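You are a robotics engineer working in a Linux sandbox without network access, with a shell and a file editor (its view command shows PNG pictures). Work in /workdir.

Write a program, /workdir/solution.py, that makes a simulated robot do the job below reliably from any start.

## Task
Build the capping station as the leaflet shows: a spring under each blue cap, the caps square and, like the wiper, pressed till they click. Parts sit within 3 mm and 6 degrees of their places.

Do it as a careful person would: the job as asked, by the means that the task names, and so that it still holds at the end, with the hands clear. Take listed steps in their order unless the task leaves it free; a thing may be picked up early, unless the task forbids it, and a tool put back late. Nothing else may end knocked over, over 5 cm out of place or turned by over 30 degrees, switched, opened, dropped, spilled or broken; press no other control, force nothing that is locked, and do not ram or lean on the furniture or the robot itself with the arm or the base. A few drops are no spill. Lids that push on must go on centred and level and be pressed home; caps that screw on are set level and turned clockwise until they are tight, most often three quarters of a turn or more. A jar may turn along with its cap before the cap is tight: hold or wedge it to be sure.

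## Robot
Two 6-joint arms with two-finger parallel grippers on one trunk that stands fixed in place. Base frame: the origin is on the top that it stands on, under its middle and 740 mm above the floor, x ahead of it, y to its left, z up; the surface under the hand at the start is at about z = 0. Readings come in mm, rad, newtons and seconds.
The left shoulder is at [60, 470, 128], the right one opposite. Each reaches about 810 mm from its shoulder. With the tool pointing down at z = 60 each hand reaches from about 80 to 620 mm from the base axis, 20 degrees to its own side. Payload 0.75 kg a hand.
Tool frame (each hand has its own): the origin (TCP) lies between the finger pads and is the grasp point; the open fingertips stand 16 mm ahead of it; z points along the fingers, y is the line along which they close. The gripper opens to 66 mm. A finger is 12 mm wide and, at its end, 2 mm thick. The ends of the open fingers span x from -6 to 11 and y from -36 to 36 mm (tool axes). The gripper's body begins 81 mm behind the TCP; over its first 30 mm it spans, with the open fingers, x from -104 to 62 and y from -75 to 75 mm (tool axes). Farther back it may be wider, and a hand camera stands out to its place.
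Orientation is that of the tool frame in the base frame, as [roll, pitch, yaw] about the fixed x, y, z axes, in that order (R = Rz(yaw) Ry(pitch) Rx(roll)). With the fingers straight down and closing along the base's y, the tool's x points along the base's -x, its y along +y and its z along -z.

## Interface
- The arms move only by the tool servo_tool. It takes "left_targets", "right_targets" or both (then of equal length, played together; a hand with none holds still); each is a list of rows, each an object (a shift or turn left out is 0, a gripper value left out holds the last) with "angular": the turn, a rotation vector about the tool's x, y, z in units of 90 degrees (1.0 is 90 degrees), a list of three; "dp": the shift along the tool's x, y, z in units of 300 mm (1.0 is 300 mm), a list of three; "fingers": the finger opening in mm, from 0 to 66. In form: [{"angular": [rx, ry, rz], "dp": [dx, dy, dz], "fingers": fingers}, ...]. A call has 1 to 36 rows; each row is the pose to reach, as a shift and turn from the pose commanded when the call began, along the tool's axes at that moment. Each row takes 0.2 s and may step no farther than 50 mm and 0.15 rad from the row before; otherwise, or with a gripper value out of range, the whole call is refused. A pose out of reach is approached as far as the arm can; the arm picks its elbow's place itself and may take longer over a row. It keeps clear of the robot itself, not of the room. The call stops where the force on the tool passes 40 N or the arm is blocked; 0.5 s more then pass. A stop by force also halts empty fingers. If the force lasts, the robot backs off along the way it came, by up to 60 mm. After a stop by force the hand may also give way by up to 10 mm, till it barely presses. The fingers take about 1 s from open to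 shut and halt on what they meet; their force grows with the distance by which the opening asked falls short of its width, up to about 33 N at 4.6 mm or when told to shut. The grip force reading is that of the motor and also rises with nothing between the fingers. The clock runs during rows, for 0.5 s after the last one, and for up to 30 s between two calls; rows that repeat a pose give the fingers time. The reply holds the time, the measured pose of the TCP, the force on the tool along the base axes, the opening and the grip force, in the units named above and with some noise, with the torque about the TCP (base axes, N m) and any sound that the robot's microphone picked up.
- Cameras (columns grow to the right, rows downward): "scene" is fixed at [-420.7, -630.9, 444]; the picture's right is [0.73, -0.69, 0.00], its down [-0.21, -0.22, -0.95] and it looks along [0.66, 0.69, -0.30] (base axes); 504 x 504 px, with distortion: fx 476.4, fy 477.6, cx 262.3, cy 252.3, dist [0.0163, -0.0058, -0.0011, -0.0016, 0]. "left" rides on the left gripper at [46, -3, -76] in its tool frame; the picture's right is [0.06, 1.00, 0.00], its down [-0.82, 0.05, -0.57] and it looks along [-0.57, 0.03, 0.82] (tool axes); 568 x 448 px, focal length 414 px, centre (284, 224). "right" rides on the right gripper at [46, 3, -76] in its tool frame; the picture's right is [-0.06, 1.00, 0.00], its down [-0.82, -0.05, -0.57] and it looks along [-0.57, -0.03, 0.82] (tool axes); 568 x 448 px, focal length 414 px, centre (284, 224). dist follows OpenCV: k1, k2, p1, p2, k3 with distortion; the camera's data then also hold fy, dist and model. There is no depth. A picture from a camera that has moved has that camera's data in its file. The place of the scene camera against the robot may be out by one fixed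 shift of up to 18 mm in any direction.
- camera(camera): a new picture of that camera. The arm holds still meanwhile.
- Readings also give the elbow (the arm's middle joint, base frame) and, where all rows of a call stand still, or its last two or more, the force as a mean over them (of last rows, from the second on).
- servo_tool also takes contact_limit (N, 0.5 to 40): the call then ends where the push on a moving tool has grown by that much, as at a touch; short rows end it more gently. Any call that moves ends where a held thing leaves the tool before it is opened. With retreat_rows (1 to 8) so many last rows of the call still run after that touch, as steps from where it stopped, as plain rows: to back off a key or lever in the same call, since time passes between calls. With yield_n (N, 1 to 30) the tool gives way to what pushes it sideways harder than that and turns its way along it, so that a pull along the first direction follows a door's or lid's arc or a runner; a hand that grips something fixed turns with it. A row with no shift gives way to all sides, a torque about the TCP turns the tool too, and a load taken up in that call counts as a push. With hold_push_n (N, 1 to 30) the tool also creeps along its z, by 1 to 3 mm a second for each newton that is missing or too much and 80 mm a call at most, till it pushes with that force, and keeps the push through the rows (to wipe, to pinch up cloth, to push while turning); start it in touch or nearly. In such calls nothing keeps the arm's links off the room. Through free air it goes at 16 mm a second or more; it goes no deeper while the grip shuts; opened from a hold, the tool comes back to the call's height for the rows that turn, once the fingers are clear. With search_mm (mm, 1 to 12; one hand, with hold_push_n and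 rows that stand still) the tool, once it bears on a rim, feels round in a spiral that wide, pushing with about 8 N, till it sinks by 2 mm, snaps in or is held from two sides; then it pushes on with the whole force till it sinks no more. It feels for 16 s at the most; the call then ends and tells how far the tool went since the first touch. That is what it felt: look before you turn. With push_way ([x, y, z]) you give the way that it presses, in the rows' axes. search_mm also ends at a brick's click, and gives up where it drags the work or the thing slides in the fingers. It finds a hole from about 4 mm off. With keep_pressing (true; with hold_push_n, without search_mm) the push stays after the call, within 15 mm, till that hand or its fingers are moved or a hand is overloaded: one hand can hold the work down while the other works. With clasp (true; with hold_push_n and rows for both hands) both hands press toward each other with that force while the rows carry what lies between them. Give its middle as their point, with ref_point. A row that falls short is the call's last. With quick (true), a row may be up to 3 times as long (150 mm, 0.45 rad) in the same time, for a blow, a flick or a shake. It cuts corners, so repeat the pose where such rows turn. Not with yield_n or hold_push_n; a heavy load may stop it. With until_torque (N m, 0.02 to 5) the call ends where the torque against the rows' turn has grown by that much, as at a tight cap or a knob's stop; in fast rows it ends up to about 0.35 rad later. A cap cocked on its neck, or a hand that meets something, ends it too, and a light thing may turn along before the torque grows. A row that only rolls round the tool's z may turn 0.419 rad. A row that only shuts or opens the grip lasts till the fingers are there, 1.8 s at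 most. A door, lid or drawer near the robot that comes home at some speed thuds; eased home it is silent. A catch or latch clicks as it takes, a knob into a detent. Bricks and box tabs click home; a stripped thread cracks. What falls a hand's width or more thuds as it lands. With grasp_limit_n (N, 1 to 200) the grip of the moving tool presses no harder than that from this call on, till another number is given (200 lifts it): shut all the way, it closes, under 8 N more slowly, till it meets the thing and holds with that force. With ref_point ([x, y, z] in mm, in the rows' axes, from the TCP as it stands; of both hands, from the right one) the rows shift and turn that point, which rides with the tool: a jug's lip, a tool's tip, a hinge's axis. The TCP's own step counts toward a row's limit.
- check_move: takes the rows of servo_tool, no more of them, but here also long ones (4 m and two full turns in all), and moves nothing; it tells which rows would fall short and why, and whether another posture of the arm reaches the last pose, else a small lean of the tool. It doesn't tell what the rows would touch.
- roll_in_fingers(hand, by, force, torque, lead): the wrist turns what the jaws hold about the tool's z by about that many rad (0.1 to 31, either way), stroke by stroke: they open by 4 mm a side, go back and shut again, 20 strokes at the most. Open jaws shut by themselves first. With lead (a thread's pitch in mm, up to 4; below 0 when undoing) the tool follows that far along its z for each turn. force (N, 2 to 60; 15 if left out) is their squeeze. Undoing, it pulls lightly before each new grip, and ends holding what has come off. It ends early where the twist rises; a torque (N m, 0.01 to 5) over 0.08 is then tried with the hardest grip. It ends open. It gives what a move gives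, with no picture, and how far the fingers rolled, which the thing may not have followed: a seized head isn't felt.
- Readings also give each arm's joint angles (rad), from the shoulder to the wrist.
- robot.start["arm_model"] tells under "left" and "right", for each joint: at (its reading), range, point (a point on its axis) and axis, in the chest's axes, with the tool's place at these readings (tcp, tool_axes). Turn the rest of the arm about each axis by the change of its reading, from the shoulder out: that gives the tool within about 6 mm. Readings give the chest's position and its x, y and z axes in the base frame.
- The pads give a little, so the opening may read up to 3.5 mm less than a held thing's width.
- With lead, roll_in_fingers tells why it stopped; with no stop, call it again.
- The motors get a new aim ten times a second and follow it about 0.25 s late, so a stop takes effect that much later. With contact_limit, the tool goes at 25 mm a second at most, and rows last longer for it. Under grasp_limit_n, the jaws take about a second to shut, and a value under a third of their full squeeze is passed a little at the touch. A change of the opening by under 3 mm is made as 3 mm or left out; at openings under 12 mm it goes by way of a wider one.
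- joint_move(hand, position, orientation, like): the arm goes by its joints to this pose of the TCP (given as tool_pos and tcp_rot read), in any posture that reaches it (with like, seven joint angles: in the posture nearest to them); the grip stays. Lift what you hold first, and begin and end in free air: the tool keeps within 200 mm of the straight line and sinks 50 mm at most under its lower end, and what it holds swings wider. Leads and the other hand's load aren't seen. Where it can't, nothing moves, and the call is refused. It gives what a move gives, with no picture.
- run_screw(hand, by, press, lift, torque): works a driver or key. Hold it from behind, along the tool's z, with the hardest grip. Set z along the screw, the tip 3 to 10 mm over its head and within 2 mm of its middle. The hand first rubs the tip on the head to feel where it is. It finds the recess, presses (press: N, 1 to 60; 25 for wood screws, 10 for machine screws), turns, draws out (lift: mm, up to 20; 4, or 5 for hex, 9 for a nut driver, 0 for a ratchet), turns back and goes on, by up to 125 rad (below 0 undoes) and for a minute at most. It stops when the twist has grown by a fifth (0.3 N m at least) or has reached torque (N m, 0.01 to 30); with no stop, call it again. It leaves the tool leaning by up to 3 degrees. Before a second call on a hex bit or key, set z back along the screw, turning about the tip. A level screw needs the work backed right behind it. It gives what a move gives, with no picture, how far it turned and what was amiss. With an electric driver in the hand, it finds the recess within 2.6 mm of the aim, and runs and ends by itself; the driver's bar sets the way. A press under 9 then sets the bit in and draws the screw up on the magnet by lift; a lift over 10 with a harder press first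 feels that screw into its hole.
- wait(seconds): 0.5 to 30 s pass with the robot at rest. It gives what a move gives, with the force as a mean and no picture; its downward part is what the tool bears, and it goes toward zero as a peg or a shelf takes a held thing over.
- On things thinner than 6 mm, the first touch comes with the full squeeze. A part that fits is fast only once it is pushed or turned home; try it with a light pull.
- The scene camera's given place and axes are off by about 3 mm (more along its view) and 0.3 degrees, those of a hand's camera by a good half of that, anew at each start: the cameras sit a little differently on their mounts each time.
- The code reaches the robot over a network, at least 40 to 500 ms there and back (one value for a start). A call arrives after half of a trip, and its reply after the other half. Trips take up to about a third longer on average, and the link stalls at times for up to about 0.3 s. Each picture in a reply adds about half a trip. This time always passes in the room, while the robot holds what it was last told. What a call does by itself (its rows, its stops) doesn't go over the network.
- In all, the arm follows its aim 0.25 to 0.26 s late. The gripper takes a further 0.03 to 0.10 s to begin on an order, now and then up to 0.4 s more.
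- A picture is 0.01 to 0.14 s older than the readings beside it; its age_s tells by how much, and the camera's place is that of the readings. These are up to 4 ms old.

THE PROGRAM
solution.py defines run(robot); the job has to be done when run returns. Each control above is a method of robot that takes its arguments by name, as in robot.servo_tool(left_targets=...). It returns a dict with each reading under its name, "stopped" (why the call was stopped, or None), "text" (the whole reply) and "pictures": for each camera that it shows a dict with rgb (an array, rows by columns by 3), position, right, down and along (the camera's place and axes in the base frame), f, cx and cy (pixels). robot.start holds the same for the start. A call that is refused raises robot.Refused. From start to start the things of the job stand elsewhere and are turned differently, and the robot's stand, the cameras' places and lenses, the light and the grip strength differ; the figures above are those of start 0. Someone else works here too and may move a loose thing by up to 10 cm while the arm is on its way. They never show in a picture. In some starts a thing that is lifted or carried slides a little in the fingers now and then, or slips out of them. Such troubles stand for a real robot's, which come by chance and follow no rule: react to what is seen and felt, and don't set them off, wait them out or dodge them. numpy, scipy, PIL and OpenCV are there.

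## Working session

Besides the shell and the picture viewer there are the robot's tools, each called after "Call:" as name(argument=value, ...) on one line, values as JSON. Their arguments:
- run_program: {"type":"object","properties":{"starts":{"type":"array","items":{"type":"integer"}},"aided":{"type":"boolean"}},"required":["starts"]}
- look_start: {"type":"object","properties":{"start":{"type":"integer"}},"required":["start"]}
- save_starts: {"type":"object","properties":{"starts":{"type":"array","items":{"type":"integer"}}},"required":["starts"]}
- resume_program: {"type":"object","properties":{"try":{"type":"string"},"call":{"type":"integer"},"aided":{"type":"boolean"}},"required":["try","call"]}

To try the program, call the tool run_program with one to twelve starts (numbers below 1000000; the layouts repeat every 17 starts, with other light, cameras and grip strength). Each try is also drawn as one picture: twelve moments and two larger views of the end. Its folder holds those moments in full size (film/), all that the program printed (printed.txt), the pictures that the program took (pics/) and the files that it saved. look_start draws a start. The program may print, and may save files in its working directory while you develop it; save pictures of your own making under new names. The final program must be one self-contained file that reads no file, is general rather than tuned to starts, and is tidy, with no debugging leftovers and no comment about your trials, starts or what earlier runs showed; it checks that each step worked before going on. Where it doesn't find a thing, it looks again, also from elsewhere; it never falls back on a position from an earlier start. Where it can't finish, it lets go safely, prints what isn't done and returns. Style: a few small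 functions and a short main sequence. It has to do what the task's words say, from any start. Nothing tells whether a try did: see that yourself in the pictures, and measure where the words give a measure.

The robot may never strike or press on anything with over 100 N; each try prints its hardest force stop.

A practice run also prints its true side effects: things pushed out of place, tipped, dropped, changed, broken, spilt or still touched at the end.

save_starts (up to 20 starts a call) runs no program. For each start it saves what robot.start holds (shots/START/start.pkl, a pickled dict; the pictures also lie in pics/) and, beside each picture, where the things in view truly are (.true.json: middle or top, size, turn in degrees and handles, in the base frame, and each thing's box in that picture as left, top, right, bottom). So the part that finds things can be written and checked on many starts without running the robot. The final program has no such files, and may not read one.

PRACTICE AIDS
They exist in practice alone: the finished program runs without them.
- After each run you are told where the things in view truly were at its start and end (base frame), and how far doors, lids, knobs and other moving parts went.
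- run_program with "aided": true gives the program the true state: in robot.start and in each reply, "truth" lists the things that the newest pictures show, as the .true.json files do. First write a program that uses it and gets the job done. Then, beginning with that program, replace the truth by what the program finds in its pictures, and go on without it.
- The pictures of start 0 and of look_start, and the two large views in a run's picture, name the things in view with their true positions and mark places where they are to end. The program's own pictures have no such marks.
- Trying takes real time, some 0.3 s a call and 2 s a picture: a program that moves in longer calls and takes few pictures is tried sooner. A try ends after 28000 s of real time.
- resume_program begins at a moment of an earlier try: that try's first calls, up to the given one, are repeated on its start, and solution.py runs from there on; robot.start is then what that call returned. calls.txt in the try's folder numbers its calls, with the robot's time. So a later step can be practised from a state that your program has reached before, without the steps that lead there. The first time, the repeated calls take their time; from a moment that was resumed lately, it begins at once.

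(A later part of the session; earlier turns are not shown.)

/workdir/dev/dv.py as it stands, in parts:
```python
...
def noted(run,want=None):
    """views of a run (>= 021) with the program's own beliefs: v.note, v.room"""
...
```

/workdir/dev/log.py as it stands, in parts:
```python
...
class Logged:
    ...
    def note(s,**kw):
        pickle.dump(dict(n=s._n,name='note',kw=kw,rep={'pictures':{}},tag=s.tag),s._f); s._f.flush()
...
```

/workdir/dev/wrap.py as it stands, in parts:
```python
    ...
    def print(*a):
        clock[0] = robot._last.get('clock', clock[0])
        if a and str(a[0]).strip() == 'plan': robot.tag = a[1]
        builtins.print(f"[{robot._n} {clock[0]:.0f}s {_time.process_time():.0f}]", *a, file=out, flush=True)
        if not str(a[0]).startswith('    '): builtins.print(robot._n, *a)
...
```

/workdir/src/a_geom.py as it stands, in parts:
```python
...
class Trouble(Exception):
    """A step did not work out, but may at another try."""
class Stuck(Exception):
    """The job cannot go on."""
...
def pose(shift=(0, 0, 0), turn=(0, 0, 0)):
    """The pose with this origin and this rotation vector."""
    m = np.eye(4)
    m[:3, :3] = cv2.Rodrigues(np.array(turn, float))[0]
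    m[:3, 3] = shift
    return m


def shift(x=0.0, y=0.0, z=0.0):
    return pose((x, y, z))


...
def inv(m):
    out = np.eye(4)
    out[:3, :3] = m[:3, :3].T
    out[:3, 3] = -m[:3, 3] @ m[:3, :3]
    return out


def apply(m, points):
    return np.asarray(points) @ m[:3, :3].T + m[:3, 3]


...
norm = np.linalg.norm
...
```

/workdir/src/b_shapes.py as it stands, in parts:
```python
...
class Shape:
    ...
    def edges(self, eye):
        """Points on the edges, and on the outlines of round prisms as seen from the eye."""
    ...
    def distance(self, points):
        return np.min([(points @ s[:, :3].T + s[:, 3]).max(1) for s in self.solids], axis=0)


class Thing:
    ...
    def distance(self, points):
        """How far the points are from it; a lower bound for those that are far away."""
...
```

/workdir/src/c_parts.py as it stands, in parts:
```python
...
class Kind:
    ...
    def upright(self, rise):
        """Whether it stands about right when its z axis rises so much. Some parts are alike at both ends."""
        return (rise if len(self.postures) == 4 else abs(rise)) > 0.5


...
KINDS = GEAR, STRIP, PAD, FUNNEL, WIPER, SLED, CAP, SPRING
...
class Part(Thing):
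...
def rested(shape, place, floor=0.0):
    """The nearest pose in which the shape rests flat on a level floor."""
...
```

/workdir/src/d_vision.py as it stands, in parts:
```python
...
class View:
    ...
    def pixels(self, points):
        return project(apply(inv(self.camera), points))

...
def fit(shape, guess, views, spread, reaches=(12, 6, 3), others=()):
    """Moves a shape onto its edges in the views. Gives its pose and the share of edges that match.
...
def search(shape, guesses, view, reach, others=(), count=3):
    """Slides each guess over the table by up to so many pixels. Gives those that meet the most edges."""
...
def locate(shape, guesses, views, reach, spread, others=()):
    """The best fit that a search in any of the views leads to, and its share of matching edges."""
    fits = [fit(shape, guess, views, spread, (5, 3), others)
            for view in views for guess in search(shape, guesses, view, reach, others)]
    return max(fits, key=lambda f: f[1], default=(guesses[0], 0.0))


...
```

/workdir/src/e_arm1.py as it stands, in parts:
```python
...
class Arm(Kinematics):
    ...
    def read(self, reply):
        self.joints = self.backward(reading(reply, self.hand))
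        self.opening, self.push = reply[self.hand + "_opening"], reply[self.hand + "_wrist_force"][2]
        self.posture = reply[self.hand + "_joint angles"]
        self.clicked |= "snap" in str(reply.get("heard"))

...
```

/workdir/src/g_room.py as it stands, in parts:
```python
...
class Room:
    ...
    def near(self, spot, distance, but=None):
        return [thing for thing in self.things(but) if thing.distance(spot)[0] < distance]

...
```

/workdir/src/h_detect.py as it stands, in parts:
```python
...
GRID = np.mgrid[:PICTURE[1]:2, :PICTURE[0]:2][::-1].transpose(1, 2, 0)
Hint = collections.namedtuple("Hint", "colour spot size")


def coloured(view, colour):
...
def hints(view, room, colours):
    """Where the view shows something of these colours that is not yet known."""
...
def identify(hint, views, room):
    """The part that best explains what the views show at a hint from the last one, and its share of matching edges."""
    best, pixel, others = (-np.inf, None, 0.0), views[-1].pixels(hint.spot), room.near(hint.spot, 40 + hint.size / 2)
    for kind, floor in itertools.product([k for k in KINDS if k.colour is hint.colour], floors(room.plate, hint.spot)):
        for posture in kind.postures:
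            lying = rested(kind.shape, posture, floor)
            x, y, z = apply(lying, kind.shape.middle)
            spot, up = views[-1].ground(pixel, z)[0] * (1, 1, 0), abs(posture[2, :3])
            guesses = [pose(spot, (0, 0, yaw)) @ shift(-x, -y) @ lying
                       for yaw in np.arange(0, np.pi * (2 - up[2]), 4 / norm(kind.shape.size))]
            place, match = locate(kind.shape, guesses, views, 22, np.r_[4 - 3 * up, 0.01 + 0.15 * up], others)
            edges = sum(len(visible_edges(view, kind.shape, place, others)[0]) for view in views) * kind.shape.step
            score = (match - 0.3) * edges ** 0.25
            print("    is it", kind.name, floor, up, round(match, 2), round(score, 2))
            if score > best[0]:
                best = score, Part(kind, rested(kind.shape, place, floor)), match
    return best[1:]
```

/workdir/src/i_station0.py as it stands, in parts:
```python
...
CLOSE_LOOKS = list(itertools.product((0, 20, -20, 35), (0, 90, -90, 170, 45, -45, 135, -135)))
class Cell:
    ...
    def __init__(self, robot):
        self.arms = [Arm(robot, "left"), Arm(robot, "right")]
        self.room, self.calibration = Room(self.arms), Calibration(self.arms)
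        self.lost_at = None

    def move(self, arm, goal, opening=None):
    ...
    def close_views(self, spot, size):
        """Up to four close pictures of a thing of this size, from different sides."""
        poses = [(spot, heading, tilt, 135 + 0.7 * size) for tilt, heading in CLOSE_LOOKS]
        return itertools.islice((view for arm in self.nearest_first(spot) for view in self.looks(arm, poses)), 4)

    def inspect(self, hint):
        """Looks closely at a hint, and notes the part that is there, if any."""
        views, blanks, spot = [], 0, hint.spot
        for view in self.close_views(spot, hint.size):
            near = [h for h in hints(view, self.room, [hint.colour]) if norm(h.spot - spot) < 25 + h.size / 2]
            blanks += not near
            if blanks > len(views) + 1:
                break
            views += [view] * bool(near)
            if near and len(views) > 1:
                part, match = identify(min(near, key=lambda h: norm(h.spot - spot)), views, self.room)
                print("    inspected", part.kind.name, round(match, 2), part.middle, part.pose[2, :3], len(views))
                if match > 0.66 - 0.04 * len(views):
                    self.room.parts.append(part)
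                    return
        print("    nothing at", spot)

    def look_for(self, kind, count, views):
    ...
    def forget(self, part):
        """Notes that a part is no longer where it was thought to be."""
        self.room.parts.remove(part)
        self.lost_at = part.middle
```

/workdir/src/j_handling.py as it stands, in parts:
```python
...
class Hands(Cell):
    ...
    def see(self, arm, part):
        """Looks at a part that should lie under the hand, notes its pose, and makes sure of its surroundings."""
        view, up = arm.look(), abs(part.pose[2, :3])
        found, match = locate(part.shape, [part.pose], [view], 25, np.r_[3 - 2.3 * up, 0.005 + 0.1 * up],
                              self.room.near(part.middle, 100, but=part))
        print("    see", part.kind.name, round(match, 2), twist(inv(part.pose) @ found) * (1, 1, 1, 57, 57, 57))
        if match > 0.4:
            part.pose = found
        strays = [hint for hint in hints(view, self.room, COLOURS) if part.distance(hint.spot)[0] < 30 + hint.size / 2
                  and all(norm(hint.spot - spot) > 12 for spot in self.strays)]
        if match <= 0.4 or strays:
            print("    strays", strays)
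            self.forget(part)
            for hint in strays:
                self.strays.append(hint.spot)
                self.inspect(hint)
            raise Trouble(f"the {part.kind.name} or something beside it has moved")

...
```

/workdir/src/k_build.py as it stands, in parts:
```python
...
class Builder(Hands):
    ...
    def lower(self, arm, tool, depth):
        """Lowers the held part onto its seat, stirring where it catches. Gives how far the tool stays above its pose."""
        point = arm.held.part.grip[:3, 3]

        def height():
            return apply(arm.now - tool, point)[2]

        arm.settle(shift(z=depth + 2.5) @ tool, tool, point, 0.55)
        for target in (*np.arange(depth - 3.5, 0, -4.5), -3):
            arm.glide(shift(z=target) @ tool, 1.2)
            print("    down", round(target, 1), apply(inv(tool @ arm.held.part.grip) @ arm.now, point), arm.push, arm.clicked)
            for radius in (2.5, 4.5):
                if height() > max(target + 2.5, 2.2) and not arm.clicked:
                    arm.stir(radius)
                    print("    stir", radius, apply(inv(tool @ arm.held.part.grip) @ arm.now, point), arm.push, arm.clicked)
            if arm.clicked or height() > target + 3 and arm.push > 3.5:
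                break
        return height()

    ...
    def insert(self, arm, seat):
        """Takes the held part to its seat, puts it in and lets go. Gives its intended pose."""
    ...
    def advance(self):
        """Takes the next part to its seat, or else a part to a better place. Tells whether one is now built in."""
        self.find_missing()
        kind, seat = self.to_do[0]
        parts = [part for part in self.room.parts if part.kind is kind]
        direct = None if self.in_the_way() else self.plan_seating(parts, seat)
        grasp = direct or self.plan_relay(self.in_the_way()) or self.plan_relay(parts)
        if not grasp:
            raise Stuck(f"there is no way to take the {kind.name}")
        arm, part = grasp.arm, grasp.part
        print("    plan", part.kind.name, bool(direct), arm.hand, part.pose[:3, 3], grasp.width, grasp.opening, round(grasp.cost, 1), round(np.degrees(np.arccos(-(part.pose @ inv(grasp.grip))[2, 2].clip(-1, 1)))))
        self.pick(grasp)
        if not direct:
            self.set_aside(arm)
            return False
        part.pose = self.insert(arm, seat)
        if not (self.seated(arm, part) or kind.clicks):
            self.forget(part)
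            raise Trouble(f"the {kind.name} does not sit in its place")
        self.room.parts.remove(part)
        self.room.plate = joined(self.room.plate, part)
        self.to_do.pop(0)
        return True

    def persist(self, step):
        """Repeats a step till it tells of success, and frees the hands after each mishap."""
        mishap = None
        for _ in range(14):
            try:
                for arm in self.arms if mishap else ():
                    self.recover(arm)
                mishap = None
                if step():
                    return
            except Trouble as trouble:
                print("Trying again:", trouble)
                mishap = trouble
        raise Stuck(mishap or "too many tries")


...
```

```bash
cd /workdir; export OMP_NUM_THREADS=1 OPENBLAS_NUM_THREADS=1
grep -h "inspected" runs/02[14]*/debug.txt | awk '{k=$5; m=$6; if (k=="peg"){k="strip"; m=$7}; print k, m}' | sort | awk '{a[$1]=a[$1]" "$2} END{for(k in a) print k, a[k]}' | cut -c1-330
cat > tmp/t61.py <<'E'
# benchmark identify on logged inspections: t61.py 'glob' [kinds] [maxmatch]
import sys,re; sys.path.insert(0,'dev'); from dv import *
import builtins
kinds={k.name:k for k in KINDS}; want=sys.argv[2].split(',') if len(sys.argv)>2 and sys.argv[2] else kinds; top=float(sys.argv[3]) if len(sys.argv)>3 else 1
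lines=[]; S.print=lambda *a:lines.append(a)
for d in sorted(glob.glob('runs/'+sys.argv[1])):
    run=d[5:]; cases=[]
    for l in open(d+'/debug.txt'):
        m=re.match(r'\[(\d+) .*inspected ([a-z ]+) ([\d.]+) \[(.*?)\] \[(.*?)\] (\d)',l)
        if m and m[2] in want and float(m[3])<=top: cases.append((int(m[1]),kinds[m[2]],float(m[3]),np.array(m[4].split(),float),int(m[6])))
    for n,kind,match,spot,k in cases:
        V=noted(run,lambda e:n-2*k-3<=e['n']<n and e['by']=='looks')[-k:]; room=V[-1].room
        H=[h for h in hints(V[-1],room,[kind.colour]) if norm(h.spot-spot)<25+h.size/2]
        if not H: print(run,n,'no hint'); continue
        lines.clear(); part,mt=identify(min(H,key=lambda h:norm(h.spot-spot)),V,room)[:2]
        G=V[-1].note['plate']@inv(shift(*np.round(V[-1].note['plate'][:2,3]/25)*25))
        T=[t for t in V[-1].truth if t['name'] in KA]; t=min(T,key=lambda t:norm(apply(G,t['centre'])-part.middle))
        each=[fit(part.shape,part.pose,[v],(1.5,1.5,.5,.01,.01,.05),(5,3),room.near(part.middle,100)) for v in V]
        print(run[4:],n,kind.name,match,'->',part.kind.name,round(mt,2),part.pose[2,:3].round(1),'off',(part.middle-apply(G,t['centre'])).round(1),t['name'],t['tilt'],'each',[(round(m,2),round(norm((p-part.pose)[:3,3]),1)) for p,m in each],[a[-1] for a in lines])
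E
python tmp/t61.py '02[14]*' cap,sled,pad,funnel,wiper,gear,'peg strip' 0.76 2>&1 | sed 's/np.float64//g' | cut -c1-230
```

```text
wiper  0.53 0.62 0.74 0.76 0.77 0.78 0.8 0.8 0.8 0.81 0.81 0.82 0.84 0.88 0.89 0.9 0.92 0.92 0.96
funnel  0.68 0.76 0.79 0.82 0.83 0.87 0.87 0.87 0.89 0.89 0.89 0.92 0.92 0.93 0.95 0.95 0.96 0.99 1.0
strip  0.48 0.56 0.62 0.66 0.67 0.68 0.73 0.76 0.76 0.78 0.79 0.79 0.8 0.8 0.8 0.8 0.84 0.85 0.86
sled  0.37 0.41 0.56 0.66 0.68 0.8 0.81 0.84 0.86 0.86 0.86 0.87 0.89 0.89 0.89 0.9 0.91 0.93 0.93 0.93 0.93 0.94 0.94 0.94
cap  0.71 0.72 0.73 0.75 0.76 0.77 0.79 0.8 0.8 0.81 0.81 0.81 0.81 0.81 0.82 0.83 0.83 0.84 0.84 0.84 0.84 0.84 0.84 0.84 0.84 0.85 0.85 0.85 0.85 0.85 0.86 0.86 0.86 0.86 0.86 0.86 0.87 0.87 0.87 0.87 0.87 0.87 0.88 0.88 0.88 0.88 0.88 0.88 0.88 0.89 0.89 0.89 0.89 0.89 0.89 0.89 0.89 0.89 0.89 0.89 0.9 0.9 0.9 0.9 0.9 0.9 0.9
pad  0.42 0.76 0.79 0.79 0.81 0.82 0.83 0.84 0.84 0.84 0.84 0.86 0.88 0.88 0.9 0.9 0.95 0.95 0.97
gear  0.27 0.29 0.33 0.34 0.34 0.35 0.44 0.45 0.57 0.75 0.76 0.91 0.91 0.94 0.94 0.95 0.95 0.96 0.96 0.96 0.97 0.97 0.97 0.97 0.98
spring  0.6 0.6 0.61 0.66 0.67 0.69 0.69 0.69 0.69 0.7 0.7 0.7 0.7 0.7 0.71 0.71 0.71 0.72 0.73 0.74 0.74 0.75 0.75 0.76 0.76 0.76 0.76 0.76 0.76 0.77 0.77 0.77 0.78 0.78 0.78 0.78 0.78 0.79 0.79 0.79 0.79 0.79 0.8 0.81 0.81 0.81 0.81 0.81 0.81 0.81 0.82 0.82 0.82 0.82 0.82 0.83 0.83 0.84 0.84 0.85 0.85 0.85 0.85 0.85 0.86 0.86 
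start104 75 peg strip 0.67 -> peg strip 0.66 [ 0. -0.  1.] off [-2.7  5.2 -0.2] peg strip 0 each [((0.69), (0.7)), ((0.61), (1.3))] [(0.13), (0.1), (0.01), -0.8, (2.14)]
start104 80 pad 0.76 -> pad 0.76 [ 0. -0.  1.] off [-4.4 -0.3 -0.8] waste ink pad 0 each [((0.85), (1.0)), ((0.87), (0.9))] [(2.39), (0.16), (1.32), (-1.13), (-1.06), (-0.55), (0.29)]
start104 84 funnel 0.68 -> funnel 0.68 [-0. -0.  1.] off [-2.  -0.5 -0.4] spittoon funnel 0 each [((0.82), (1.0)), ((0.51), (0.6))] [(2.07), (0.5), (0.14), (0.73)]
start104 88 wiper 0.76 -> wiper 0.76 [-0. -0.  1.] off [-4.6 -0.5  0.3] nozzle wiper 0 each [((0.82), (0.5)), ((0.78), (0.8))] [(2.43), (0.8), (1.95), (0.59)]
start104 110 cap 0.72 -> cap 0.72 [0. 0. 1.] off [-3.1  0.2 -0.6] nozzle cap 0 each [((0.82), (0.6)), ((0.84), (0.8))] [(2.13), (0.82), (1.03), (0.9)]
021_start105 240 no hint
021_start105 245 no hint
021_start105 264 no hint
start107 75 gear 0.76 -> gear 0.76 [-0. -0.  1.] off [-1.6  0.4  0. ] lift gear 0 each [((0.96), (0.7)), ((0.99), (0.6))] [(2.22), (0.32), (0.31), -0.77, (-0.66)]
start108 74 gear 0.57 -> peg strip 0.43 [-0.  0.  1.] off [-1.8 13.  -0.2] peg strip 0 each [((0.62), (1.0)), ((0.48), (0.9))] [(0.33), (0.51), (0.64), (0.56), (0.77)]
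start108 77 peg strip 0.73 -> peg strip 0.73 [-0.  0.  1.] off [-1.5  1.  -0.2] peg strip 0 each [((0.94), (1.1)), ((0.72), (1.1)), ((0.83), (0.7))] [(-0.17), (0.45), (0.47), (0.37), (2.92)]
start108 90 funnel 0.76 -> funnel 0.76 [ 0. -0.  1.] off [-1.4  1.6 -0.4] spittoon funnel 0 each [((0.99), (0.8)), ((0.98), (1.2))] [(2.65), (1.8), (0.99), (1.34)]
start112 68 peg strip 0.66 -> peg strip 0.65 [-0.  0.  1.] off [-1.6  0.1 -0.2] peg strip 0 each [((0.86), (1.5)), ((0.89), (0.6))] [(-0.17), (0.85), (0.85), (0.23), (2.15)]
start112 73 gear 0.75 -> gear 0.75 [-0. -0.  1.] off [-2.5  0.1  0. ] lift gear 0 each [((0.96), (0.4)), ((0.98), (0.6))] [(2.15), (0.51), (0.42), -0.76, (-0.67)]
021_start112 210 no hint
021_start112 213 no hint
start120 76 peg strip 0.56 -> peg strip 0.56 [ 0. -0.  1.] off [-0.9 12.3 -0.2] peg strip 0 each [((0.59), (0.7)), ((0.53), (0.6))] [(-0.28), (0.26), (0.28), -0.8, (1.51)]
start123 72 peg strip 0.62 -> peg strip 0.62 [ 0. -0.  1.] off [-1.7 -2.9 -0.2] peg strip 0 each [((0.8), (0.8)), ((0.63), (1.1))] [(-0.46), (0.03), (0.06), (0.34), (2.01)]
start123 81 sled 0.56 -> sled 0.56 [-0.  0.  1.] off [-1.   1.3 -0. ] cap sled 0 each [((0.61), (0.7)), ((0.52), (0.9))] [(0.43), (-0.01), (0.6), (1.52), (-0.1), (-0.46), (-0.02)]
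start124 218 sled 0.68 -> sled 0.68 [0. 0. 1.] off [ 2.9 23.6 -0. ] cap sled 0 each [((0.69), (0.1)), ((0.67), (0.2))] [(0.84), (0.64), (0.5), (2.38), (0.13), (-0.36), (0.34)]
start124 233 sled 0.41 -> sled 0.41 [ 0. -0.  1.] off [-13.6 -46.3  -0. ] cap sled 0 each [((0.38), (0.0)), ((0.45), (0.2))] [(-0.31), (-0.13), (-0.1), (0.61), (0.04), (-0.3), (0.42)]
start124 236 pad 0.42 -> pad 0.42 [-1.  0. -0.] off [-13.2 -40.6  11. ] cap sled 0 each [((0.53), (0.4)), ((0.46), (0.8)), ((0.33), (0.6))] [(0.13), (0.65), (0.17), (0.45), (-0.15), (-0.46), (0.07)]
start124 239 sled 0.37 -> sled 0.37 [ 0. -0.  1.] off [-13.6 -46.2  -0. ] cap sled 0 each [((0.37), (0.1)), ((0.45), (0.2)), ((0.32), (0.3)), ((0.32), (0.2))] [(-0.33), (-0.2), (0.21), (0.44), (-0.66), (-0.54), (-0.3)]
start124 442 gear 0.34 -> gear 0.34 [-1.  0.  0.] off [ 48.2 -48.1  10.1] cap spring 0 each [((0.37), (0.3)), ((0.33), (0.5))] [(-0.15), (0.18), (0.11), -0.76, (-0.13)]
start124 445 gear 0.34 -> gear 0.34 [-0.  1. -0.] off [ 27.9 -38.1  10.1] cap spring 0 each [((0.4), (0.1)), ((0.15), (1.2)), ((0.4), (0.4))] [(-0.22), (0.13), (0.18), -0.87, (-0.09)]
start124 447 gear 0.33 -> gear 0.33 [-0.  1. -0.] off [ 44.8 -47.6  10.1] cap spring 0 each [((0.46), (0.3)), ((0.25), (0.7)), ((0.39), (0.3)), ((0.34), (0.2))] [(-0.25), (0.09), (0.15), -0.91, (-0.4)]
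start125 74 peg strip 0.48 -> peg strip 0.48 [ 0. -0.  1.] off [-1.9 11.  -0.2] peg strip 0 each [((0.62), (0.7)), ((0.44), (0.6))] [(-0.15), (0.5), (0.42), (0.54), (1.11)]
start126 71 peg strip 0.76 -> peg strip 0.76 [-0.  0.  1.] off [-1.2 -0.4 -0.2] peg strip 0 each [((0.9), (1.0)), ((0.7), (1.1))] [(-0.23), (0.24), (0.33), -0.79, (2.87)]
start126 94 wiper 0.74 -> wiper 0.74 [ 0. -0.  1.] off [-2.   0.2  0.3] nozzle wiper 0 each [((0.86), (0.7)), ((0.8), (0.8))] [(2.34), (0.93), (0.73), (1.19)]
start126 99 cap 0.71 -> cap 0.71 [-0. -0.  1.] off [-1.9  0.5 -0.6] nozzle cap 0 each [((0.75), (0.9)), ((0.84), (0.5))] [(2.08), (0.73), (1.13), (0.93)]
start127 94 sled 0.66 -> sled 0.66 [-0.  0.  1.] off [13.  18.6 -0. ] cap sled 0 each [((0.69), (0.1)), ((0.62), (0.3))] [(0.84), (0.77), (0.83), (2.29), (0.38), (-0.54), (0.1)]
start127 107 cap 0.76 -> cap 0.76 [0. 1. 0.] off [-0.1 -1.8 -0.2] nozzle cap 0 each [((0.83), (0.5)), ((0.74), (0.5))] [(2.06), (1.09), (2.15), (1.55)]
start129 89 wiper 0.53 -> wiper 0.53 [0. 0. 1.] off [-2.  -0.4  0.3] nozzle wiper 0 each [((0.8), (0.4)), ((0.7), (1.0))] [(1.19), (0.44), (-0.12), (0.86)]
start129 92 wiper 0.62 -> wiper 0.62 [-0.  0.  1.] off [-2.  -0.5  0.3] nozzle wiper 0 each [((0.8), (0.4)), ((0.71), (1.0)), ((0.83), (0.5))] [(1.85), (0.17), (0.27), (0.91)]
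start129 101 cap 0.73 -> cap 0.73 [ 0. -0.  1.] off [-2.1 -0.1 -0.6] nozzle cap 0 each [((0.79), (0.5)), ((0.9), (0.2))] [(2.16), (0.85), (1.61), (1.26)]
start130 71 peg strip 0.76 -> peg strip 0.76 [ 0. -0.  1.] off [-1.8 -0.1 -0.2] peg strip 0 each [((0.88), (1.1)), ((0.75), (1.1))] [(-0.23), (0.39), (0.29), (0.43), (2.88)]
start131 68 peg strip 0.68 -> peg strip 0.68 [-0.  0.  1.] off [-2.6 -4.8 -0.2] peg strip 0 each [((0.65), (0.6)), ((0.69), (0.5))] [(-0.05), (0.24), (0.22), -0.8, (2.37)]
start131 93 cap 0.75 -> cap 0.75 [-0. -0.  1.] off [-2.1  0.7 -0.6] nozzle cap 0 each [((0.84), (0.3)), ((0.78), (0.3))] [(2.29), (0.85), (1.59), (1.66)]
```

```bash
cd /workdir; export OMP_NUM_THREADS=1 OPENBLAS_NUM_THREADS=1; python - <<'E'
import sys; sys.path.insert(0,'dev'); from sub import sub
sub('d_vision.py','''    fits = [fit(shape, guess, views, spread, (5, 3), others)
            for view in views for guess in search(shape, guesses, view, reach, others)]
    return max(fits, key=lambda f: f[1], default=(guesses[0], 0.0))
''','''    best = guesses[0], 0.0
    for _ in range(1 + (shape.size[1] > 3 * shape.size[0])):  # a long shape fits nearly as well when slid along itself
        best = max([best] + [fit(shape, guess, views, spread, (5, 3), others)
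                             for view in views for guess in search(shape, guesses, view, reach, others)],
                   key=lambda found: found[1])
        guesses = [best[0] @ shift(y=y) for y in range(-60, 61, 12)]
    return best
''')
sub('h_detect.py','''            place, match = locate(kind.shape, guesses, views, 22, np.r_[4 - 3 * up, 0.01 + 0.15 * up], others)
''','''            place, _ = locate(kind.shape, guesses, views, 22, np.r_[4 - 3 * up, 0.01 + 0.15 * up], others)
            match = np.mean([fit(kind.shape, place, [view], (1, 1, 1, 0.01, 0.01, 0.01), (4, 3), others)[1] for view in views])
''')
sub('h_detect.py','''score = (match - 0.3) * edges ** 0.25
''','''score = (match - 0.3) * edges ** 0.25 + 0.25 * kind.upright(posture[2, 2])
''')
s=open('tmp/t61.py').read()
s=s.replace("""        each=[fit(part.shape,part.pose,[v],(1.5,1.5,.5,.01,.01,.05),(5,3),room.near(part.middle,100)) for v in V]
""","").replace("""'each',[(round(m,2),round(norm((p-part.pose)[:3,3]),1)) for p,m in each],[a[-1] for a in lines])""","""'margin',round(np.diff(sorted(a[-1] for a in lines))[-1],2),k,flush=True)""")
open('tmp/t61.py','w').write(s)
E
(python tmp/t61.py '021*' > tmp/o1.txt 2>&1 &  python tmp/t61.py '024*' > tmp/o2.txt 2>&1; wait); cat tmp/o1.txt tmp/o2.txt | wc -l; cat > tmp/t62.py <<'E'
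import re,numpy as np,collections
A=collections.defaultdict(list)
for f in('tmp/o1.txt','tmp/o2.txt'):
    for l in open(f):
        m=re.match(r'(\S+) (\d+) ([a-z ]+) ([\d.]+) -> ([a-z ]+) ([\d.]+) \[(.*?)\] off \[(.*?)\] ([a-z ]+) (\d+) margin ([\d.]+)',l)
        if not m: print(l.strip()); continue
        off=np.array(m[8].split(),float); up=float(m[7].split()[2]); ok=np.linalg.norm(off[:2]-(-2,0))<4.5 and (abs(up)>.5)==(int(m[10])<45)
        if not ok or float(m[6])<.72 or float(m[11])<.35: print(l.strip())
        if ok: A[m[5]].append((float(m[6]),float(m[11])))
for k,v in A.items(): v=np.array(v); print(k,len(v),np.percentile(v[:,0],(0,10,50)).round(2),np.percentile(v[:,1],(0,10,50)).round(2))
E
python tmp/t62.py
```

```text
291
start104 84 funnel 0.68 -> funnel 0.67 [-0. -0.  1.] off [-2.  -0.5 -0.4] spittoon funnel 0 margin 1.57 2
start104 154 spring 0.72 -> spring 0.71 [-0. -0.  1.] off [-2.1  0.3 -0.3] cap spring 0 margin 1.09 2
start105 132 spring 0.76 -> spring 0.7 [-0.  0.  1.] off [-1.9 -0.4 -0.3] cap spring 0 margin 1.02 2
021_start105 240 no hint
021_start105 245 no hint
021_start105 264 no hint
start108 132 spring 0.79 -> spring 0.81 [ 0. -0.  1.] off [-2.2  0.1 -1. ] cap spring 0 margin 0.21 2
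start108 432 spring 0.86 -> spring 0.89 [0. 0. 1.] off [-1.9 -0.7 -0.3] cap spring 180 margin 1.51 2
021_start112 210 no hint
021_start112 213 no hint
start120 131 spring 0.69 -> spring 0.73 [ 0. -0.  1.] off [-2.2 -0.7 -1. ] cap spring 0 margin 0.19 2
start120 153 spring 0.6 -> spring 0.65 [ 0. -0.  1.] off [-2.6 -0.6 -1. ] cap spring 0 margin 0.37 2
start125 121 spring 0.71 -> spring 0.71 [-1.  0. -0.] off [-2.3 -0.5  0.1] cap spring 90 margin 0.33 2
start125 391 spring 0.69 -> spring 0.69 [-1. -0.  0.] off [-1.5  0.2  0.1] cap spring 90 margin 0.42 2
start129 381 spring 0.61 -> spring 0.66 [-1.  0.  0.] off [-2.1 -0.6  0.1] cap spring 90 margin 0.31 2
start129 404 spring 0.7 -> spring 0.69 [-1. -0. -0.] off [-1.5 -0.5  0.1] cap spring 90 margin 0.52 2
start129 424 spring 0.66 -> spring 0.7 [-1. -0. -0.] off [-1.4 -0.5  0.1] cap spring 90 margin 0.4 2
start129 451 spring 0.97 -> spring 0.99 [ 0. -0.  1.] off [-1.9  0.2 -0.3] cap spring 180 margin 1.91 2
start130 120 spring 0.76 -> spring 0.8 [ 0. -0.  1.] off [-1.2 -0.3 -0.3] cap spring 0 margin 0.34 2
start130 150 spring 0.6 -> spring 0.58 [-0.  0.  1.] off [-2.5  1.2 -0.3] cap spring 0 margin 0.66 2
gear 16 [0.91 0.95 0.97] [2.2  2.49 2.77]
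peg strip 23 [0.76 0.81 0.86] [2.15 2.72 3.13]
pad 18 [0.81 0.88 0.92] [0.56 0.98 1.64]
funnel 19 [0.67 0.84 0.93] [1.2  1.54 2.04]
wiper 19 [0.75 0.81 0.84] [0.89 1.32 1.93]
sled 25 [0.83 0.86 0.92] [1.76 2.18 2.67]
cap 81 [0.8  0.83 0.9 ] [0.51 0.63 0.94]
spring 83 [0.58 0.71 0.81] [0.19 0.44 1.18]
```

```bash
cd /workdir; python - <<'E'
import sys; sys.path.insert(0,'dev'); from sub import sub
sub('h_detect.py','''    """The part that best explains what the views show at a hint from the last one, and its share of matching edges."""
    best, pixel, others = (-np.inf, None, 0.0), views[-1].pixels(hint.spot), room.near(hint.spot, 40 + hint.size / 2)
''','''    """The parts that may explain what the views show at a hint from the last one, the likeliest first."""
    found, pixel, others = [], views[-1].pixels(hint.spot), room.near(hint.spot, 40 + hint.size / 2)
''')
sub('h_detect.py','''+ 0.25 * kind.upright(posture[2, 2])''','''+ 0.1 * kind.upright(posture[2, 2])''')
sub('h_detect.py','''            if score > best[0]:
                best = score, Part(kind, rested(kind.shape, place, floor)), match
    return best[1:]
''','''            found.append(Guess(score, match, Part(kind, rested(kind.shape, place, floor))))
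    return sorted(found, key=lambda guess: -guess.score)
''')
sub('h_detect.py','''Hint = collections.namedtuple("Hint", "colour spot size")
''','''Hint = collections.namedtuple("Hint", "colour spot size")
Guess = collections.namedtuple("Guess", "score match part")
''')
sub('i_station0.py','''        views, blanks, spot = [], 0, hint.spot
''','''        views, blanks, spot, found = [], 0, hint.spot, []
''')
sub('i_station0.py','''                part, match = identify(min(near, key=lambda h: norm(h.spot - spot)), views, self.room)
                print("    inspected", part.kind.name, round(match, 2), part.middle, part.pose[2, :3], len(views))
                if match > 0.66 - 0.04 * len(views):
                    self.room.parts.append(part)
                    return
        print("    nothing at", spot)
''','''                best, second, *_ = identify(min(near, key=lambda h: norm(h.spot - spot)), views, self.room)
                print("    inspected", best.part.kind.name, round(best.match, 2), best.part.middle, best.part.pose[2, :3], len(views))
                found = [best.part] * int(best.match > 0.72 - 0.04 * len(views))
                if found and best.score > second.score + 0.3:
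                    break
        print("    found", len(found), "at", spot)
        self.room.parts += found
''')
E
python - <<'E'
import re,glob,numpy as np
for f in sorted(glob.glob('/workdir/runs/02[0-4]*/debug.txt')):
    out=[]; first=False
    for l in open(f):
        if ' plan ' in l: part=l.split('plan ')[1].split()[0]; first=True
        m=re.search(r'in hand ([\d.]+) \[(.*?)\]',l)
        if m and first:
            v=[float(x) for x in m.group(2).split()]; first=False
            out.append(f"{part[0]}{v[2]:.1f}/{v[4]:.0f}")
    if out: print(f[14:26],' '.join(out))
E
```

```text
021_start104 g0.7/0 p-0.0/0 f-1.1/-0 w0.1/0 s0.3/0 c0.2/-0 c0.2/-0 c0.3/0 c0.4/0
021_start105 g-0.1/-0 p-0.1/-0 f-0.3/1 w1.4/0 s-0.2/-0 c0.8/-0 c0.1/-0 c-0.4/-0 c0.3/-0
021_start107 g0.5/-0 p-0.3/1 f0.1/1 w0.6/0 s0.1/-0 c0.7/-0 c0.4/1
021_start108 g-0.5/-0 p0.7/0 p-0.1/0 f0.1/-0 w0.5/0 s0.1/-0 c0.1/-0 c-0.2/-1
021_start111 g-0.4/-0 p0.1/0 f-0.6/-0 w1.0/0 s0.0/0 c0.5/-0 c0.1/-0 c-0.0/-0 c2.2/1
021_start112 g0.4/0 p-0.4/-0 f-0.9/-0 w1.2/1 s0.4/0
024_start119 g0.5/-0 p-0.5/0 p-1.2/1 f-0.3/-0 w0.2/0 s0.5/-0 c0.2/-1 c-0.5/-1 c-0.2/-1 c0.2/-0
024_start120 g0.6/-0 p0.5/0 f0.1/1 w0.5/1 s0.6/-0 c1.6/1 c-0.8/-0 c0.3/-1 c0.0/-1
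024_start123 g0.9/0 p1.7/-0 f-0.1/0 w0.8/1 s0.2/-0 c-0.8/-0 c0.4/-0 c1.4/-0 c0.3/3 c-0.0/-0
024_start124 g0.1/-0 p-0.2/0 f-0.2/1 w1.0/0 s0.2/0 s0.1/0 c0.3/0 c0.1/-0 c-0.1/-0 c0.5/-0
024_start125 g-0.4/-0 p-0.3/-0 f0.4/0 w1.2/1 s0.1/-0 c0.9/-0 c2.3/0 c0.1/-1 c0.4/-1 c0.2/-0
024_start126 g-0.1/-1 p-0.0/1 f-1.1/1 w0.8/0 s0.3/0 c0.3/1 c0.4/1 c-0.7/-1 c0.9/-0
024_start127 g0.1/0 p0.2/-0 f-0.3/-0 w0.6/0 s0.7/-0 c-0.7/-1 c-0.1/-1 c-0.0/-0
024_start129 g0.8/-0 p-0.3/0 f-0.0/-0 w1.7/1 s0.6/-0 c0.4/1 c-0.5/-0 c-1.1/-1 c-0.4/-1
024_start130 g0.2/-0 p1.3/2 f-0.4/1 w1.0/2 w0.6/-0 s0.6/-0 c0.3/-1 c0.2/0 c-0.5/-1 c1.2/0
024_start131 g0.6/0 p-0.3/0 f0.2/-1 w0.8/0 s0.3/-0 c0.8/-0 c-0.9/1 c3.4/-0 c-0.3/-1
```

```bash
cd /workdir; python - <<'E'
import re,glob,numpy as np
allp=[]
for f in sorted(glob.glob('/workdir/runs/02[14]*/debug.txt')):
    if '107' in f or '108' in f: continue
    seq=[];out=[]
    def flush():
        if any(s[0]=='stir' or (s[1]>0 and s[3]>2.8) for s in seq): print(f[18:26],part,' | '.join(f"{s[0][0]}{s[1]:g} h{s[2]:.1f} f{s[3]:.1f}" for s in seq))
        seq.clear()
    for l in open(f):
        if ' plan ' in l or ' station ' in l: 
            flush()
            if ' plan ' in l: part=l.split('plan ')[1].split()[0]
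        m=re.search(r'(down|stir) (\S+) \[(.*?)\] (\S+)',l)
        if m:
            seq.append((m[1],float(m[2]),float(m[3].split()[2]),float(m[4])))
            if m[1]=='down' and float(m[2])>0: allp.append(float(m[4]))
    flush()
print(np.percentile(allp,(0,5,50,90,95,98,100)),len(allp))
E
```

```text
start104 pad d15 h18.7 f0.8 | s2.5 h15.5 f0.7 | d10.5 h13.3 f1.5 | s2.5 h11.2 f0.1 | d6 h9.3 f1.5 | s2.5 h6.9 f0.4 | d1.5 h4.8 f1.1 | s2.5 h2.9 f0.5 | d-3 h0.6 f1.8
start104 funnel d11 h14.2 f1.2 | s2.5 h11.4 f0.0 | d6.5 h9.8 f0.6 | s2.5 h7.3 f0.3 | d2 h5.7 f0.7 | s2.5 h2.8 f0.5 | d-3 h0.7 f5.3
start104 wiper d5.5 h8.7 f1.4 | s2.5 h6.9 f2.0 | d1 h4.4 f2.0 | s2.5 h1.9 f0.2 | d-3 h0.3 f0.5
start104 sled d15 h17.6 f6.0 | s2.5 h13.4 f-0.4 | d10.5 h11.2 f0.9 | d6 h8.0 f1.3 | d1.5 h3.2 f0.5 | d-3 h-0.3 f6.2
start104 spring d18.5 h20.8 f0.6 | d14 h17.0 f1.0 | s2.5 h14.2 f1.0 | d9.5 h12.0 f2.3 | s2.5 h9.4 f0.2 | d5 h7.9 f1.6 | s2.5 h3.8 f0.6 | d0.5 h2.1 f1.2 | d-3 h-0.2 f1.0
start104 spring d18.5 h18.2 f1.0 | d14 h13.5 f0.7 | d9.5 h9.8 f1.5 | d5 h4.6 f0.7 | d0.5 h2.0 f7.4 | d-3 h1.8 f10.7
start105 spring d18.5 h17.5 f1.7 | d14 h12.0 f1.5 | d9.5 h8.5 f1.9 | d5 h3.9 f1.4 | d0.5 h0.3 f7.0 | d-3 h0.2 f10.9
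start105 spring d18.5 h19.4 f1.2 | d14 h15.1 f1.2 | d9.5 h9.0 f1.6 | d5 h5.5 f0.6 | d0.5 h-0.1 f3.2 | d-3 h-0.1 f9.3
start105 cap d3.5 h5.5 f3.3 | d-3 h-0.2 f9.6
start111 sled d15 h12.9 f0.0 | d10.5 h10.3 f0.2 | d6 h5.0 f0.4 | d1.5 h0.0 f3.4 | d-3 h-0.0 f8.4
start111 spring d18.5 h17.8 f1.3 | d14 h12.7 f2.0 | d9.5 h9.1 f1.4 | d5 h4.4 f1.6 | d0.5 h-0.7 f4.7 | d-3 h-0.7 f10.0
start111 spring d18.5 h18.3 f1.8 | d14 h14.1 f2.3 | d9.5 h8.6 f1.0 | d5 h4.7 f1.9 | d0.5 h0.1 f6.4 | d-3 h0.0 f10.8
start112 wiper d5.5 h7.5 f7.2 | d1 h7.3 f13.9 | s2.5 h-0.3 f1.1 | d-3 h-0.8 f8.2
start119 pad d15 h17.3 f5.3 | d10.5 h12.5 f5.0 | d6 h9.0 f7.6 | s2.5 h6.4 f4.8 | d1.5 h6.2 f9.3 | s2.5 h4.5 f6.0 | s4.5 h2.4 f7.2 | d-3 h0.9 f8.6
start119 pad d15 h17.6 f5.3 | s2.5 h12.8 f0.9 | d10.5 h11.2 f1.7 | d6 h7.0 f1.9 | d1.5 h2.0 f1.3 | d-3 h-0.2 f4.8
start119 wiper d5.5 h8.3 f9.2 | s2.5 h1.7 f0.8 | d1 h0.4 f5.8 | d-3 h0.5 f10.4
start119 sled d15 h17.5 f4.9 | s2.5 h12.3 f1.1 | d10.5 h11.3 f1.8 | d6 h6.0 f1.5 | d1.5 h0.9 f0.4 | d-3 h-0.3 f7.9
start119 spring d18.5 h17.5 f1.7 | d14 h13.6 f1.9 | d9.5 h7.6 f1.0 | d5 h4.7 f1.5 | d0.5 h0.2 f4.5 | d-3 h0.0 f9.7
start119 spring d18.5 h17.3 f0.7 | d14 h13.1 f1.8 | d9.5 h9.7 f1.3 | d5 h4.1 f2.4 | d0.5 h-0.2 f5.3 | d-3 h-0.1 f10.9
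start120 pad d15 h14.4 f1.3 | d10.5 h10.7 f0.9 | d6 h5.0 f0.8 | d1.5 h0.6 f3.7 | d-3 h0.5 f9.1
start120 wiper d5.5 h7.8 f8.1 | d1 h-0.5 f1.4 | d-3 h-0.8 f9.3
start120 spring d18.5 h22.1 f5.0 | s2.5 h15.4 f-0.3 | d14 h15.0 f2.1 | d9.5 h9.2 f2.1 | d5 h5.2 f0.9 | d0.5 h1.5 f1.6 | d-3 h0.8 f8.4
start120 spring d18.5 h16.9 f0.6 | d14 h13.6 f1.1 | d9.5 h8.6 f0.8 | d5 h4.2 f1.6 | d0.5 h0.8 f7.5 | d-3 h0.8 f11.0
start120 spring d18.5 h18.8 f1.3 | d14 h13.9 f1.8 | d9.5 h9.5 f1.6 | d5 h4.3 f1.0 | d0.5 h1.4 f6.6 | d-3 h1.4 f11.8
start120 spring d18.5 h18.4 f1.1 | d14 h14.7 f1.4 | d9.5 h9.3 f1.0 | d5 h3.2 f2.6 | d0.5 h1.4 f9.0 | d-3 h1.4 f12.1
start120 cap d3.5 h5.9 f3.3 | d-3 h0.2 f10.1
start123 sled d15 h17.4 f7.4 | d10.5 h9.3 f0.1 | d6 h6.1 f1.3 | d1.5 h2.0 f1.8 | d-3 h-0.4 f8.1
start123 spring d18.5 h17.6 f1.3 | d14 h12.3 f2.3 | d9.5 h7.4 f1.8 | d5 h3.5 f1.9 | d0.5 h0.5 f5.0 | d-3 h0.5 f10.7
start123 spring d18.5 h17.6 f1.7 | d14 h12.8 f0.8 | d9.5 h8.8 f1.3 | d5 h4.8 f0.5 | d0.5 h0.0 f3.6 | d-3 h0.0 f7.6
start123 spring d18.5 h17.9 f1.3 | d14 h13.4 f1.5 | d9.5 h8.4 f1.9 | d5 h4.8 f1.0 | d0.5 h2.3 f7.1 | d-3 h2.2 f11.7
start124 wiper d5.5 h3.2 f1.8 | d1 h-0.2 f3.3 | d-3 h-0.4 f11.6
start124 sled d15 h12.8 f2.7 | d10.5 h10.2 f4.9 | d6 h7.5 f4.5 | d1.5 h1.6 f4.6 | d-3 h1.6 f11.2
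start124 sled d15 h13.7 f2.9 | d10.5 h11.1 f4.8 | d6 h7.4 f4.4 | d1.5 h2.0 f5.4 | d-3 h1.6 f9.7
start124 sled d15 h15.3 f4.7 | d10.5 h11.9 f4.5 | d6 h6.8 f4.1 | d1.5 h3.3 f4.6 | d-3 h3.1 f10.4 | s2.5 h2.6 f8.9 | s4.5 h2.6 f8.7
start124 spring d18.5 h17.9 f1.7 | d14 h12.8 f0.9 | d9.5 h9.1 f1.0 | d5 h3.6 f1.6 | d0.5 h0.8 f6.3 | d-3 h0.7 f9.5
start124 spring d18.5 h18.6 f2.3 | d14 h13.0 f1.2 | d9.5 h8.0 f1.4 | d5 h4.7 f1.9 | d0.5 h0.3 f3.7 | d-3 h0.3 f9.3
start124 spring d18.5 h17.6 f1.5 | d14 h12.3 f1.1 | d9.5 h7.0 f0.9 | d5 h3.5 f1.6 | d0.5 h0.1 f4.2 | d-3 h0.1 f11.0
start125 wiper d5.5 h4.6 f1.1 | d1 h-0.2 f3.9 | d-3 h-0.3 f8.5
start125 spring d18.5 h18.0 f1.0 | d14 h13.1 f1.8 | d9.5 h9.8 f1.9 | d5 h5.2 f1.8 | d0.5 h0.3 f3.9 | d-3 h-0.0 f10.8
start125 spring d18.5 h19.1 f1.6 | d14 h13.2 f1.9 | d9.5 h8.9 f1.8 | d5 h5.3 f2.5 | d0.5 h0.1 f4.6 | d-3 h0.0 f9.4
start126 pad d15 h13.3 f1.7 | d10.5 h8.8 f0.3 | d6 h4.4 f1.3 | d1.5 h0.9 f3.2 | d-3 h0.3 f10.7
start126 wiper d5.5 h8.5 f10.6 | s2.5 h2.5 f1.3 | d1 h-0.3 f1.4 | d-3 h-0.4 f6.4
start126 spring d18.5 h17.7 f2.4 | d14 h14.6 f1.7 | d9.5 h8.3 f1.7 | d5 h2.7 f1.6 | d0.5 h0.7 f6.0 | d-3 h0.7 f9.4
start126 spring d18.5 h17.6 f1.7 | d14 h14.1 f1.0 | d9.5 h9.1 f1.8 | d5 h4.4 f1.8 | d0.5 h0.4 f6.6 | d-3 h0.4 f9.3
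start126 spring d18.5 h18.5 f1.3 | d14 h14.2 f0.5 | d9.5 h9.1 f0.8 | d5 h5.4 f1.5 | d0.5 h-0.4 f4.6 | d-3 h-0.4 f7.6
start126 spring d18.5 h19.6 f0.8 | d14 h14.0 f0.9 | d9.5 h9.8 f1.3 | d5 h5.4 f1.8 | d0.5 h0.3 f5.4 | d-3 h0.4 f12.9
start127 spring d18.5 h20.9 f4.1 | d14 h15.6 f1.1 | d9.5 h11.2 f1.1 | d5 h7.3 f2.1 | d0.5 h1.8 f1.2 | d-3 h0.3 f6.4
start127 spring d18.5 h17.7 f1.3 | d14 h13.5 f1.6 | d9.5 h9.6 f1.1 | d5 h4.3 f1.7 | d0.5 h0.9 f4.0 | d-3 h0.8 f10.8
start127 cap d3.5 h2.1 f3.7 | d-3 h1.0 f11.1
start129 gear d15.5 h14.6 f2.4 | d11 h9.0 f1.2 | d6.5 h5.0 f1.0 | d2 h-0.6 f4.3 | d-3 h-0.7 f8.5
start129 pad d15 h17.5 f6.1 | d10.5 h10.7 f2.0 | d6 h6.0 f2.2 | d1.5 h2.6 f4.4 | d-3 h-0.2 f5.5
start129 wiper d5.5 h7.6 f6.7 | d1 h7.3 f15.8 | s2.5 h0.9 f2.0 | d-3 h-1.2 f0.8
start129 spring d18.5 h18.0 f1.1 | d14 h13.5 f0.4 | d9.5 h9.5 f2.0 | d5 h4.2 f0.4 | d0.5 h1.0 f5.1 | d-3 h0.8 f10.4
start129 spring d18.5 h16.9 f1.0 | d14 h13.4 f1.0 | d9.5 h8.0 f1.4 | d5 h3.3 f0.6 | d0.5 h0.3 f6.7 | d-3 h0.2 f10.9
start129 spring d18.5 h17.4 f1.3 | d14 h13.2 f1.5 | d9.5 h9.0 f1.4 | d5 h4.9 f1.2 | d0.5 h0.4 f4.8 | d-3 h0.4 f10.9
start129 cap d3.5 h2.1 f4.9 | d-3 h1.1 f8.9
start130 wiper d5.5 h8.1 f9.7 | s2.5 h4.0 f1.2 | d1 h1.3 f1.1 | d-3 h-0.8 f8.6
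start130 spring d18.5 h18.4 f2.0 | d14 h14.7 f2.0 | d9.5 h10.0 f1.4 | d5 h5.5 f1.3 | d0.5 h-0.0 f5.5 | d-3 h-0.0 f8.7
start130 spring d18.5 h18.0 f0.4 | d14 h13.1 f1.3 | d9.5 h7.6 f0.5 | d5 h4.2 f0.6 | d0.5 h0.3 f4.7 | d-3 h0.3 f9.6
start130 spring d18.5 h17.2 f1.2 | d14 h12.7 f0.7 | d9.5 h7.2 f0.4 | d5 h5.3 f0.1 | d0.5 h1.6 f5.4 | d-3 h1.5 f7.2
start130 cap d3.5 h2.0 f5.8 | d-3 h1.6 f10.1
start131 funnel d11 h9.7 f0.4 | d6.5 h5.2 f0.5 | d2 h0.6 f3.5 | d-3 h0.2 f12.3
start131 sled d15 h17.9 f4.3 | s2.5 h11.4 f0.1 | d10.5 h10.1 f2.0 | d6 h4.9 f0.8 | d1.5 h2.4 f-0.2 | d-3 h-0.5 f8.3
start131 spring d18.5 h19.8 f0.1 | d14 h8.5 f0.2 | d9.5 h4.6 f1.3 | d5 h1.4 f3.4 | d0.5 h1.3 f2.5 | d-3 h0.9 f7.9
start131 spring d18.5 h16.8 f1.8 | d14 h14.8 f0.9 | d9.5 h9.1 f0.9 | d5 h4.3 f1.1 | d0.5 h0.8 f7.2 | d-3 h0.7 f9.2
start131 spring d18.5 h18.9 f1.3 | d14 h13.4 f1.4 | d9.5 h9.4 f0.6 | d5 h4.6 f1.8 | d0.5 h0.4 f5.0 | d-3 h0.4 f9.6
[-0.5    0.4    1.4    4.21   5.4    7.284 15.8  ] 580
```

```bash
cd /workdir; python - <<'E'
import sys; sys.path.insert(0,'dev'); from sub import sub
sub('k_build.py','''                if height() > max(target + 2.5, 2.2) and not arm.clicked:
''','''                if height() > 2.5 and (arm.push > 3.5 or height() > target + 3.5) and not arm.clicked:
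''')
sub('k_build.py','''            if arm.clicked or height() > target + 3 and arm.push > 3.5:
''','''            if arm.clicked or arm.push > 3.5 and height() > min(target + 3, 8):
''')
sub('j_handling.py','''        if match > 0.4:
            part.pose = found
''','''        gone = match < 0.45 or norm((found - part.pose)[:3, 3]) > 10
        if not gone:
            part.pose = found
''')
sub('j_handling.py','''        if match <= 0.4 or strays:
            print("    strays", strays)
            self.forget(part)
            for hint in strays:
                self.strays.append(hint.spot)
                self.inspect(hint)
''','''        if gone or strays:
            print("    strays", strays)
            for other in self.room.parts[:]:
                if other is part or any(hint.colour is other.kind.colour and other.distance(hint.spot)[0] < hint.size
                                        for hint in strays):
                    self.room.parts.remove(other)
            self.lost_at = part.middle
            for hint in strays:
                self.strays.append(hint.spot)
                self.inspect(hint)
''')
sub('k_build.py','''        if not grasp:
            raise Stuck(f"there is no way to take the {kind.name}")
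''','''        if not grasp:
            for part in parts:
                self.forget(part)
            raise Trouble(f"there is no way to take the {kind.name}")
''')
sub('k_build.py','''                mishap = trouble
''','''                mishap = trouble
                self.mishaps += 1
''')
sub('i_station0.py','''        self.lost_at = None
''','''        self.lost_at, self.mishaps = None, 0
''')
sub('i_station0.py','''        poses = [(spot, heading, tilt, 135 + 0.7 * size) for tilt, heading in CLOSE_LOOKS]
''','''        poses = [(spot, heading + 20 * (self.mishaps % 4), tilt, 135 + 0.7 * size) for tilt, heading in CLOSE_LOOKS]
''')
E
grep -h " see " runs/024*/debug.txt runs/021*/debug.txt | awk '{print $5,$6}' | sort | awk '{if(c[$1]++<12)a[$1]=a[$1]" "$2} END{for(k in a) print k, a[k]}'; dev/mk.sh src/*.py dev/log.py dev/wrap.py; df -h /workdir | tail -1; du -sh runs
```

```text
wiper  0.74 0.79 0.81 0.81 0.82 0.83 0.83 0.84 0.84 0.85 0.86 0.86
funnel  0.42 0.79 0.82 0.82 0.83 0.83 0.85 0.85 0.85 0.86 0.86 0.87
sled  0.1 0.61 0.63 0.78 0.82 0.83 0.84 0.87 0.87 0.91 0.91 0.92
cap  0.73 0.74 0.78 0.78 0.78 0.79 0.8 0.8 0.8 0.8 0.81 0.81
pad  0.84 0.88 0.89 0.9 0.9 0.91 0.91 0.91 0.91 0.91 0.92 0.92
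gear  0.87 0.93 0.94 0.95 0.95 0.95 0.96 0.96 0.96 0.96 0.96 0.96
spring  0.0 0.55 0.58 0.6 0.6 0.6 0.61 0.62 0.63 0.63 0.63 0.65
1543 solution.py
/dev/vda        252G  3.1G   79G   4% /
1.6G	runs
```

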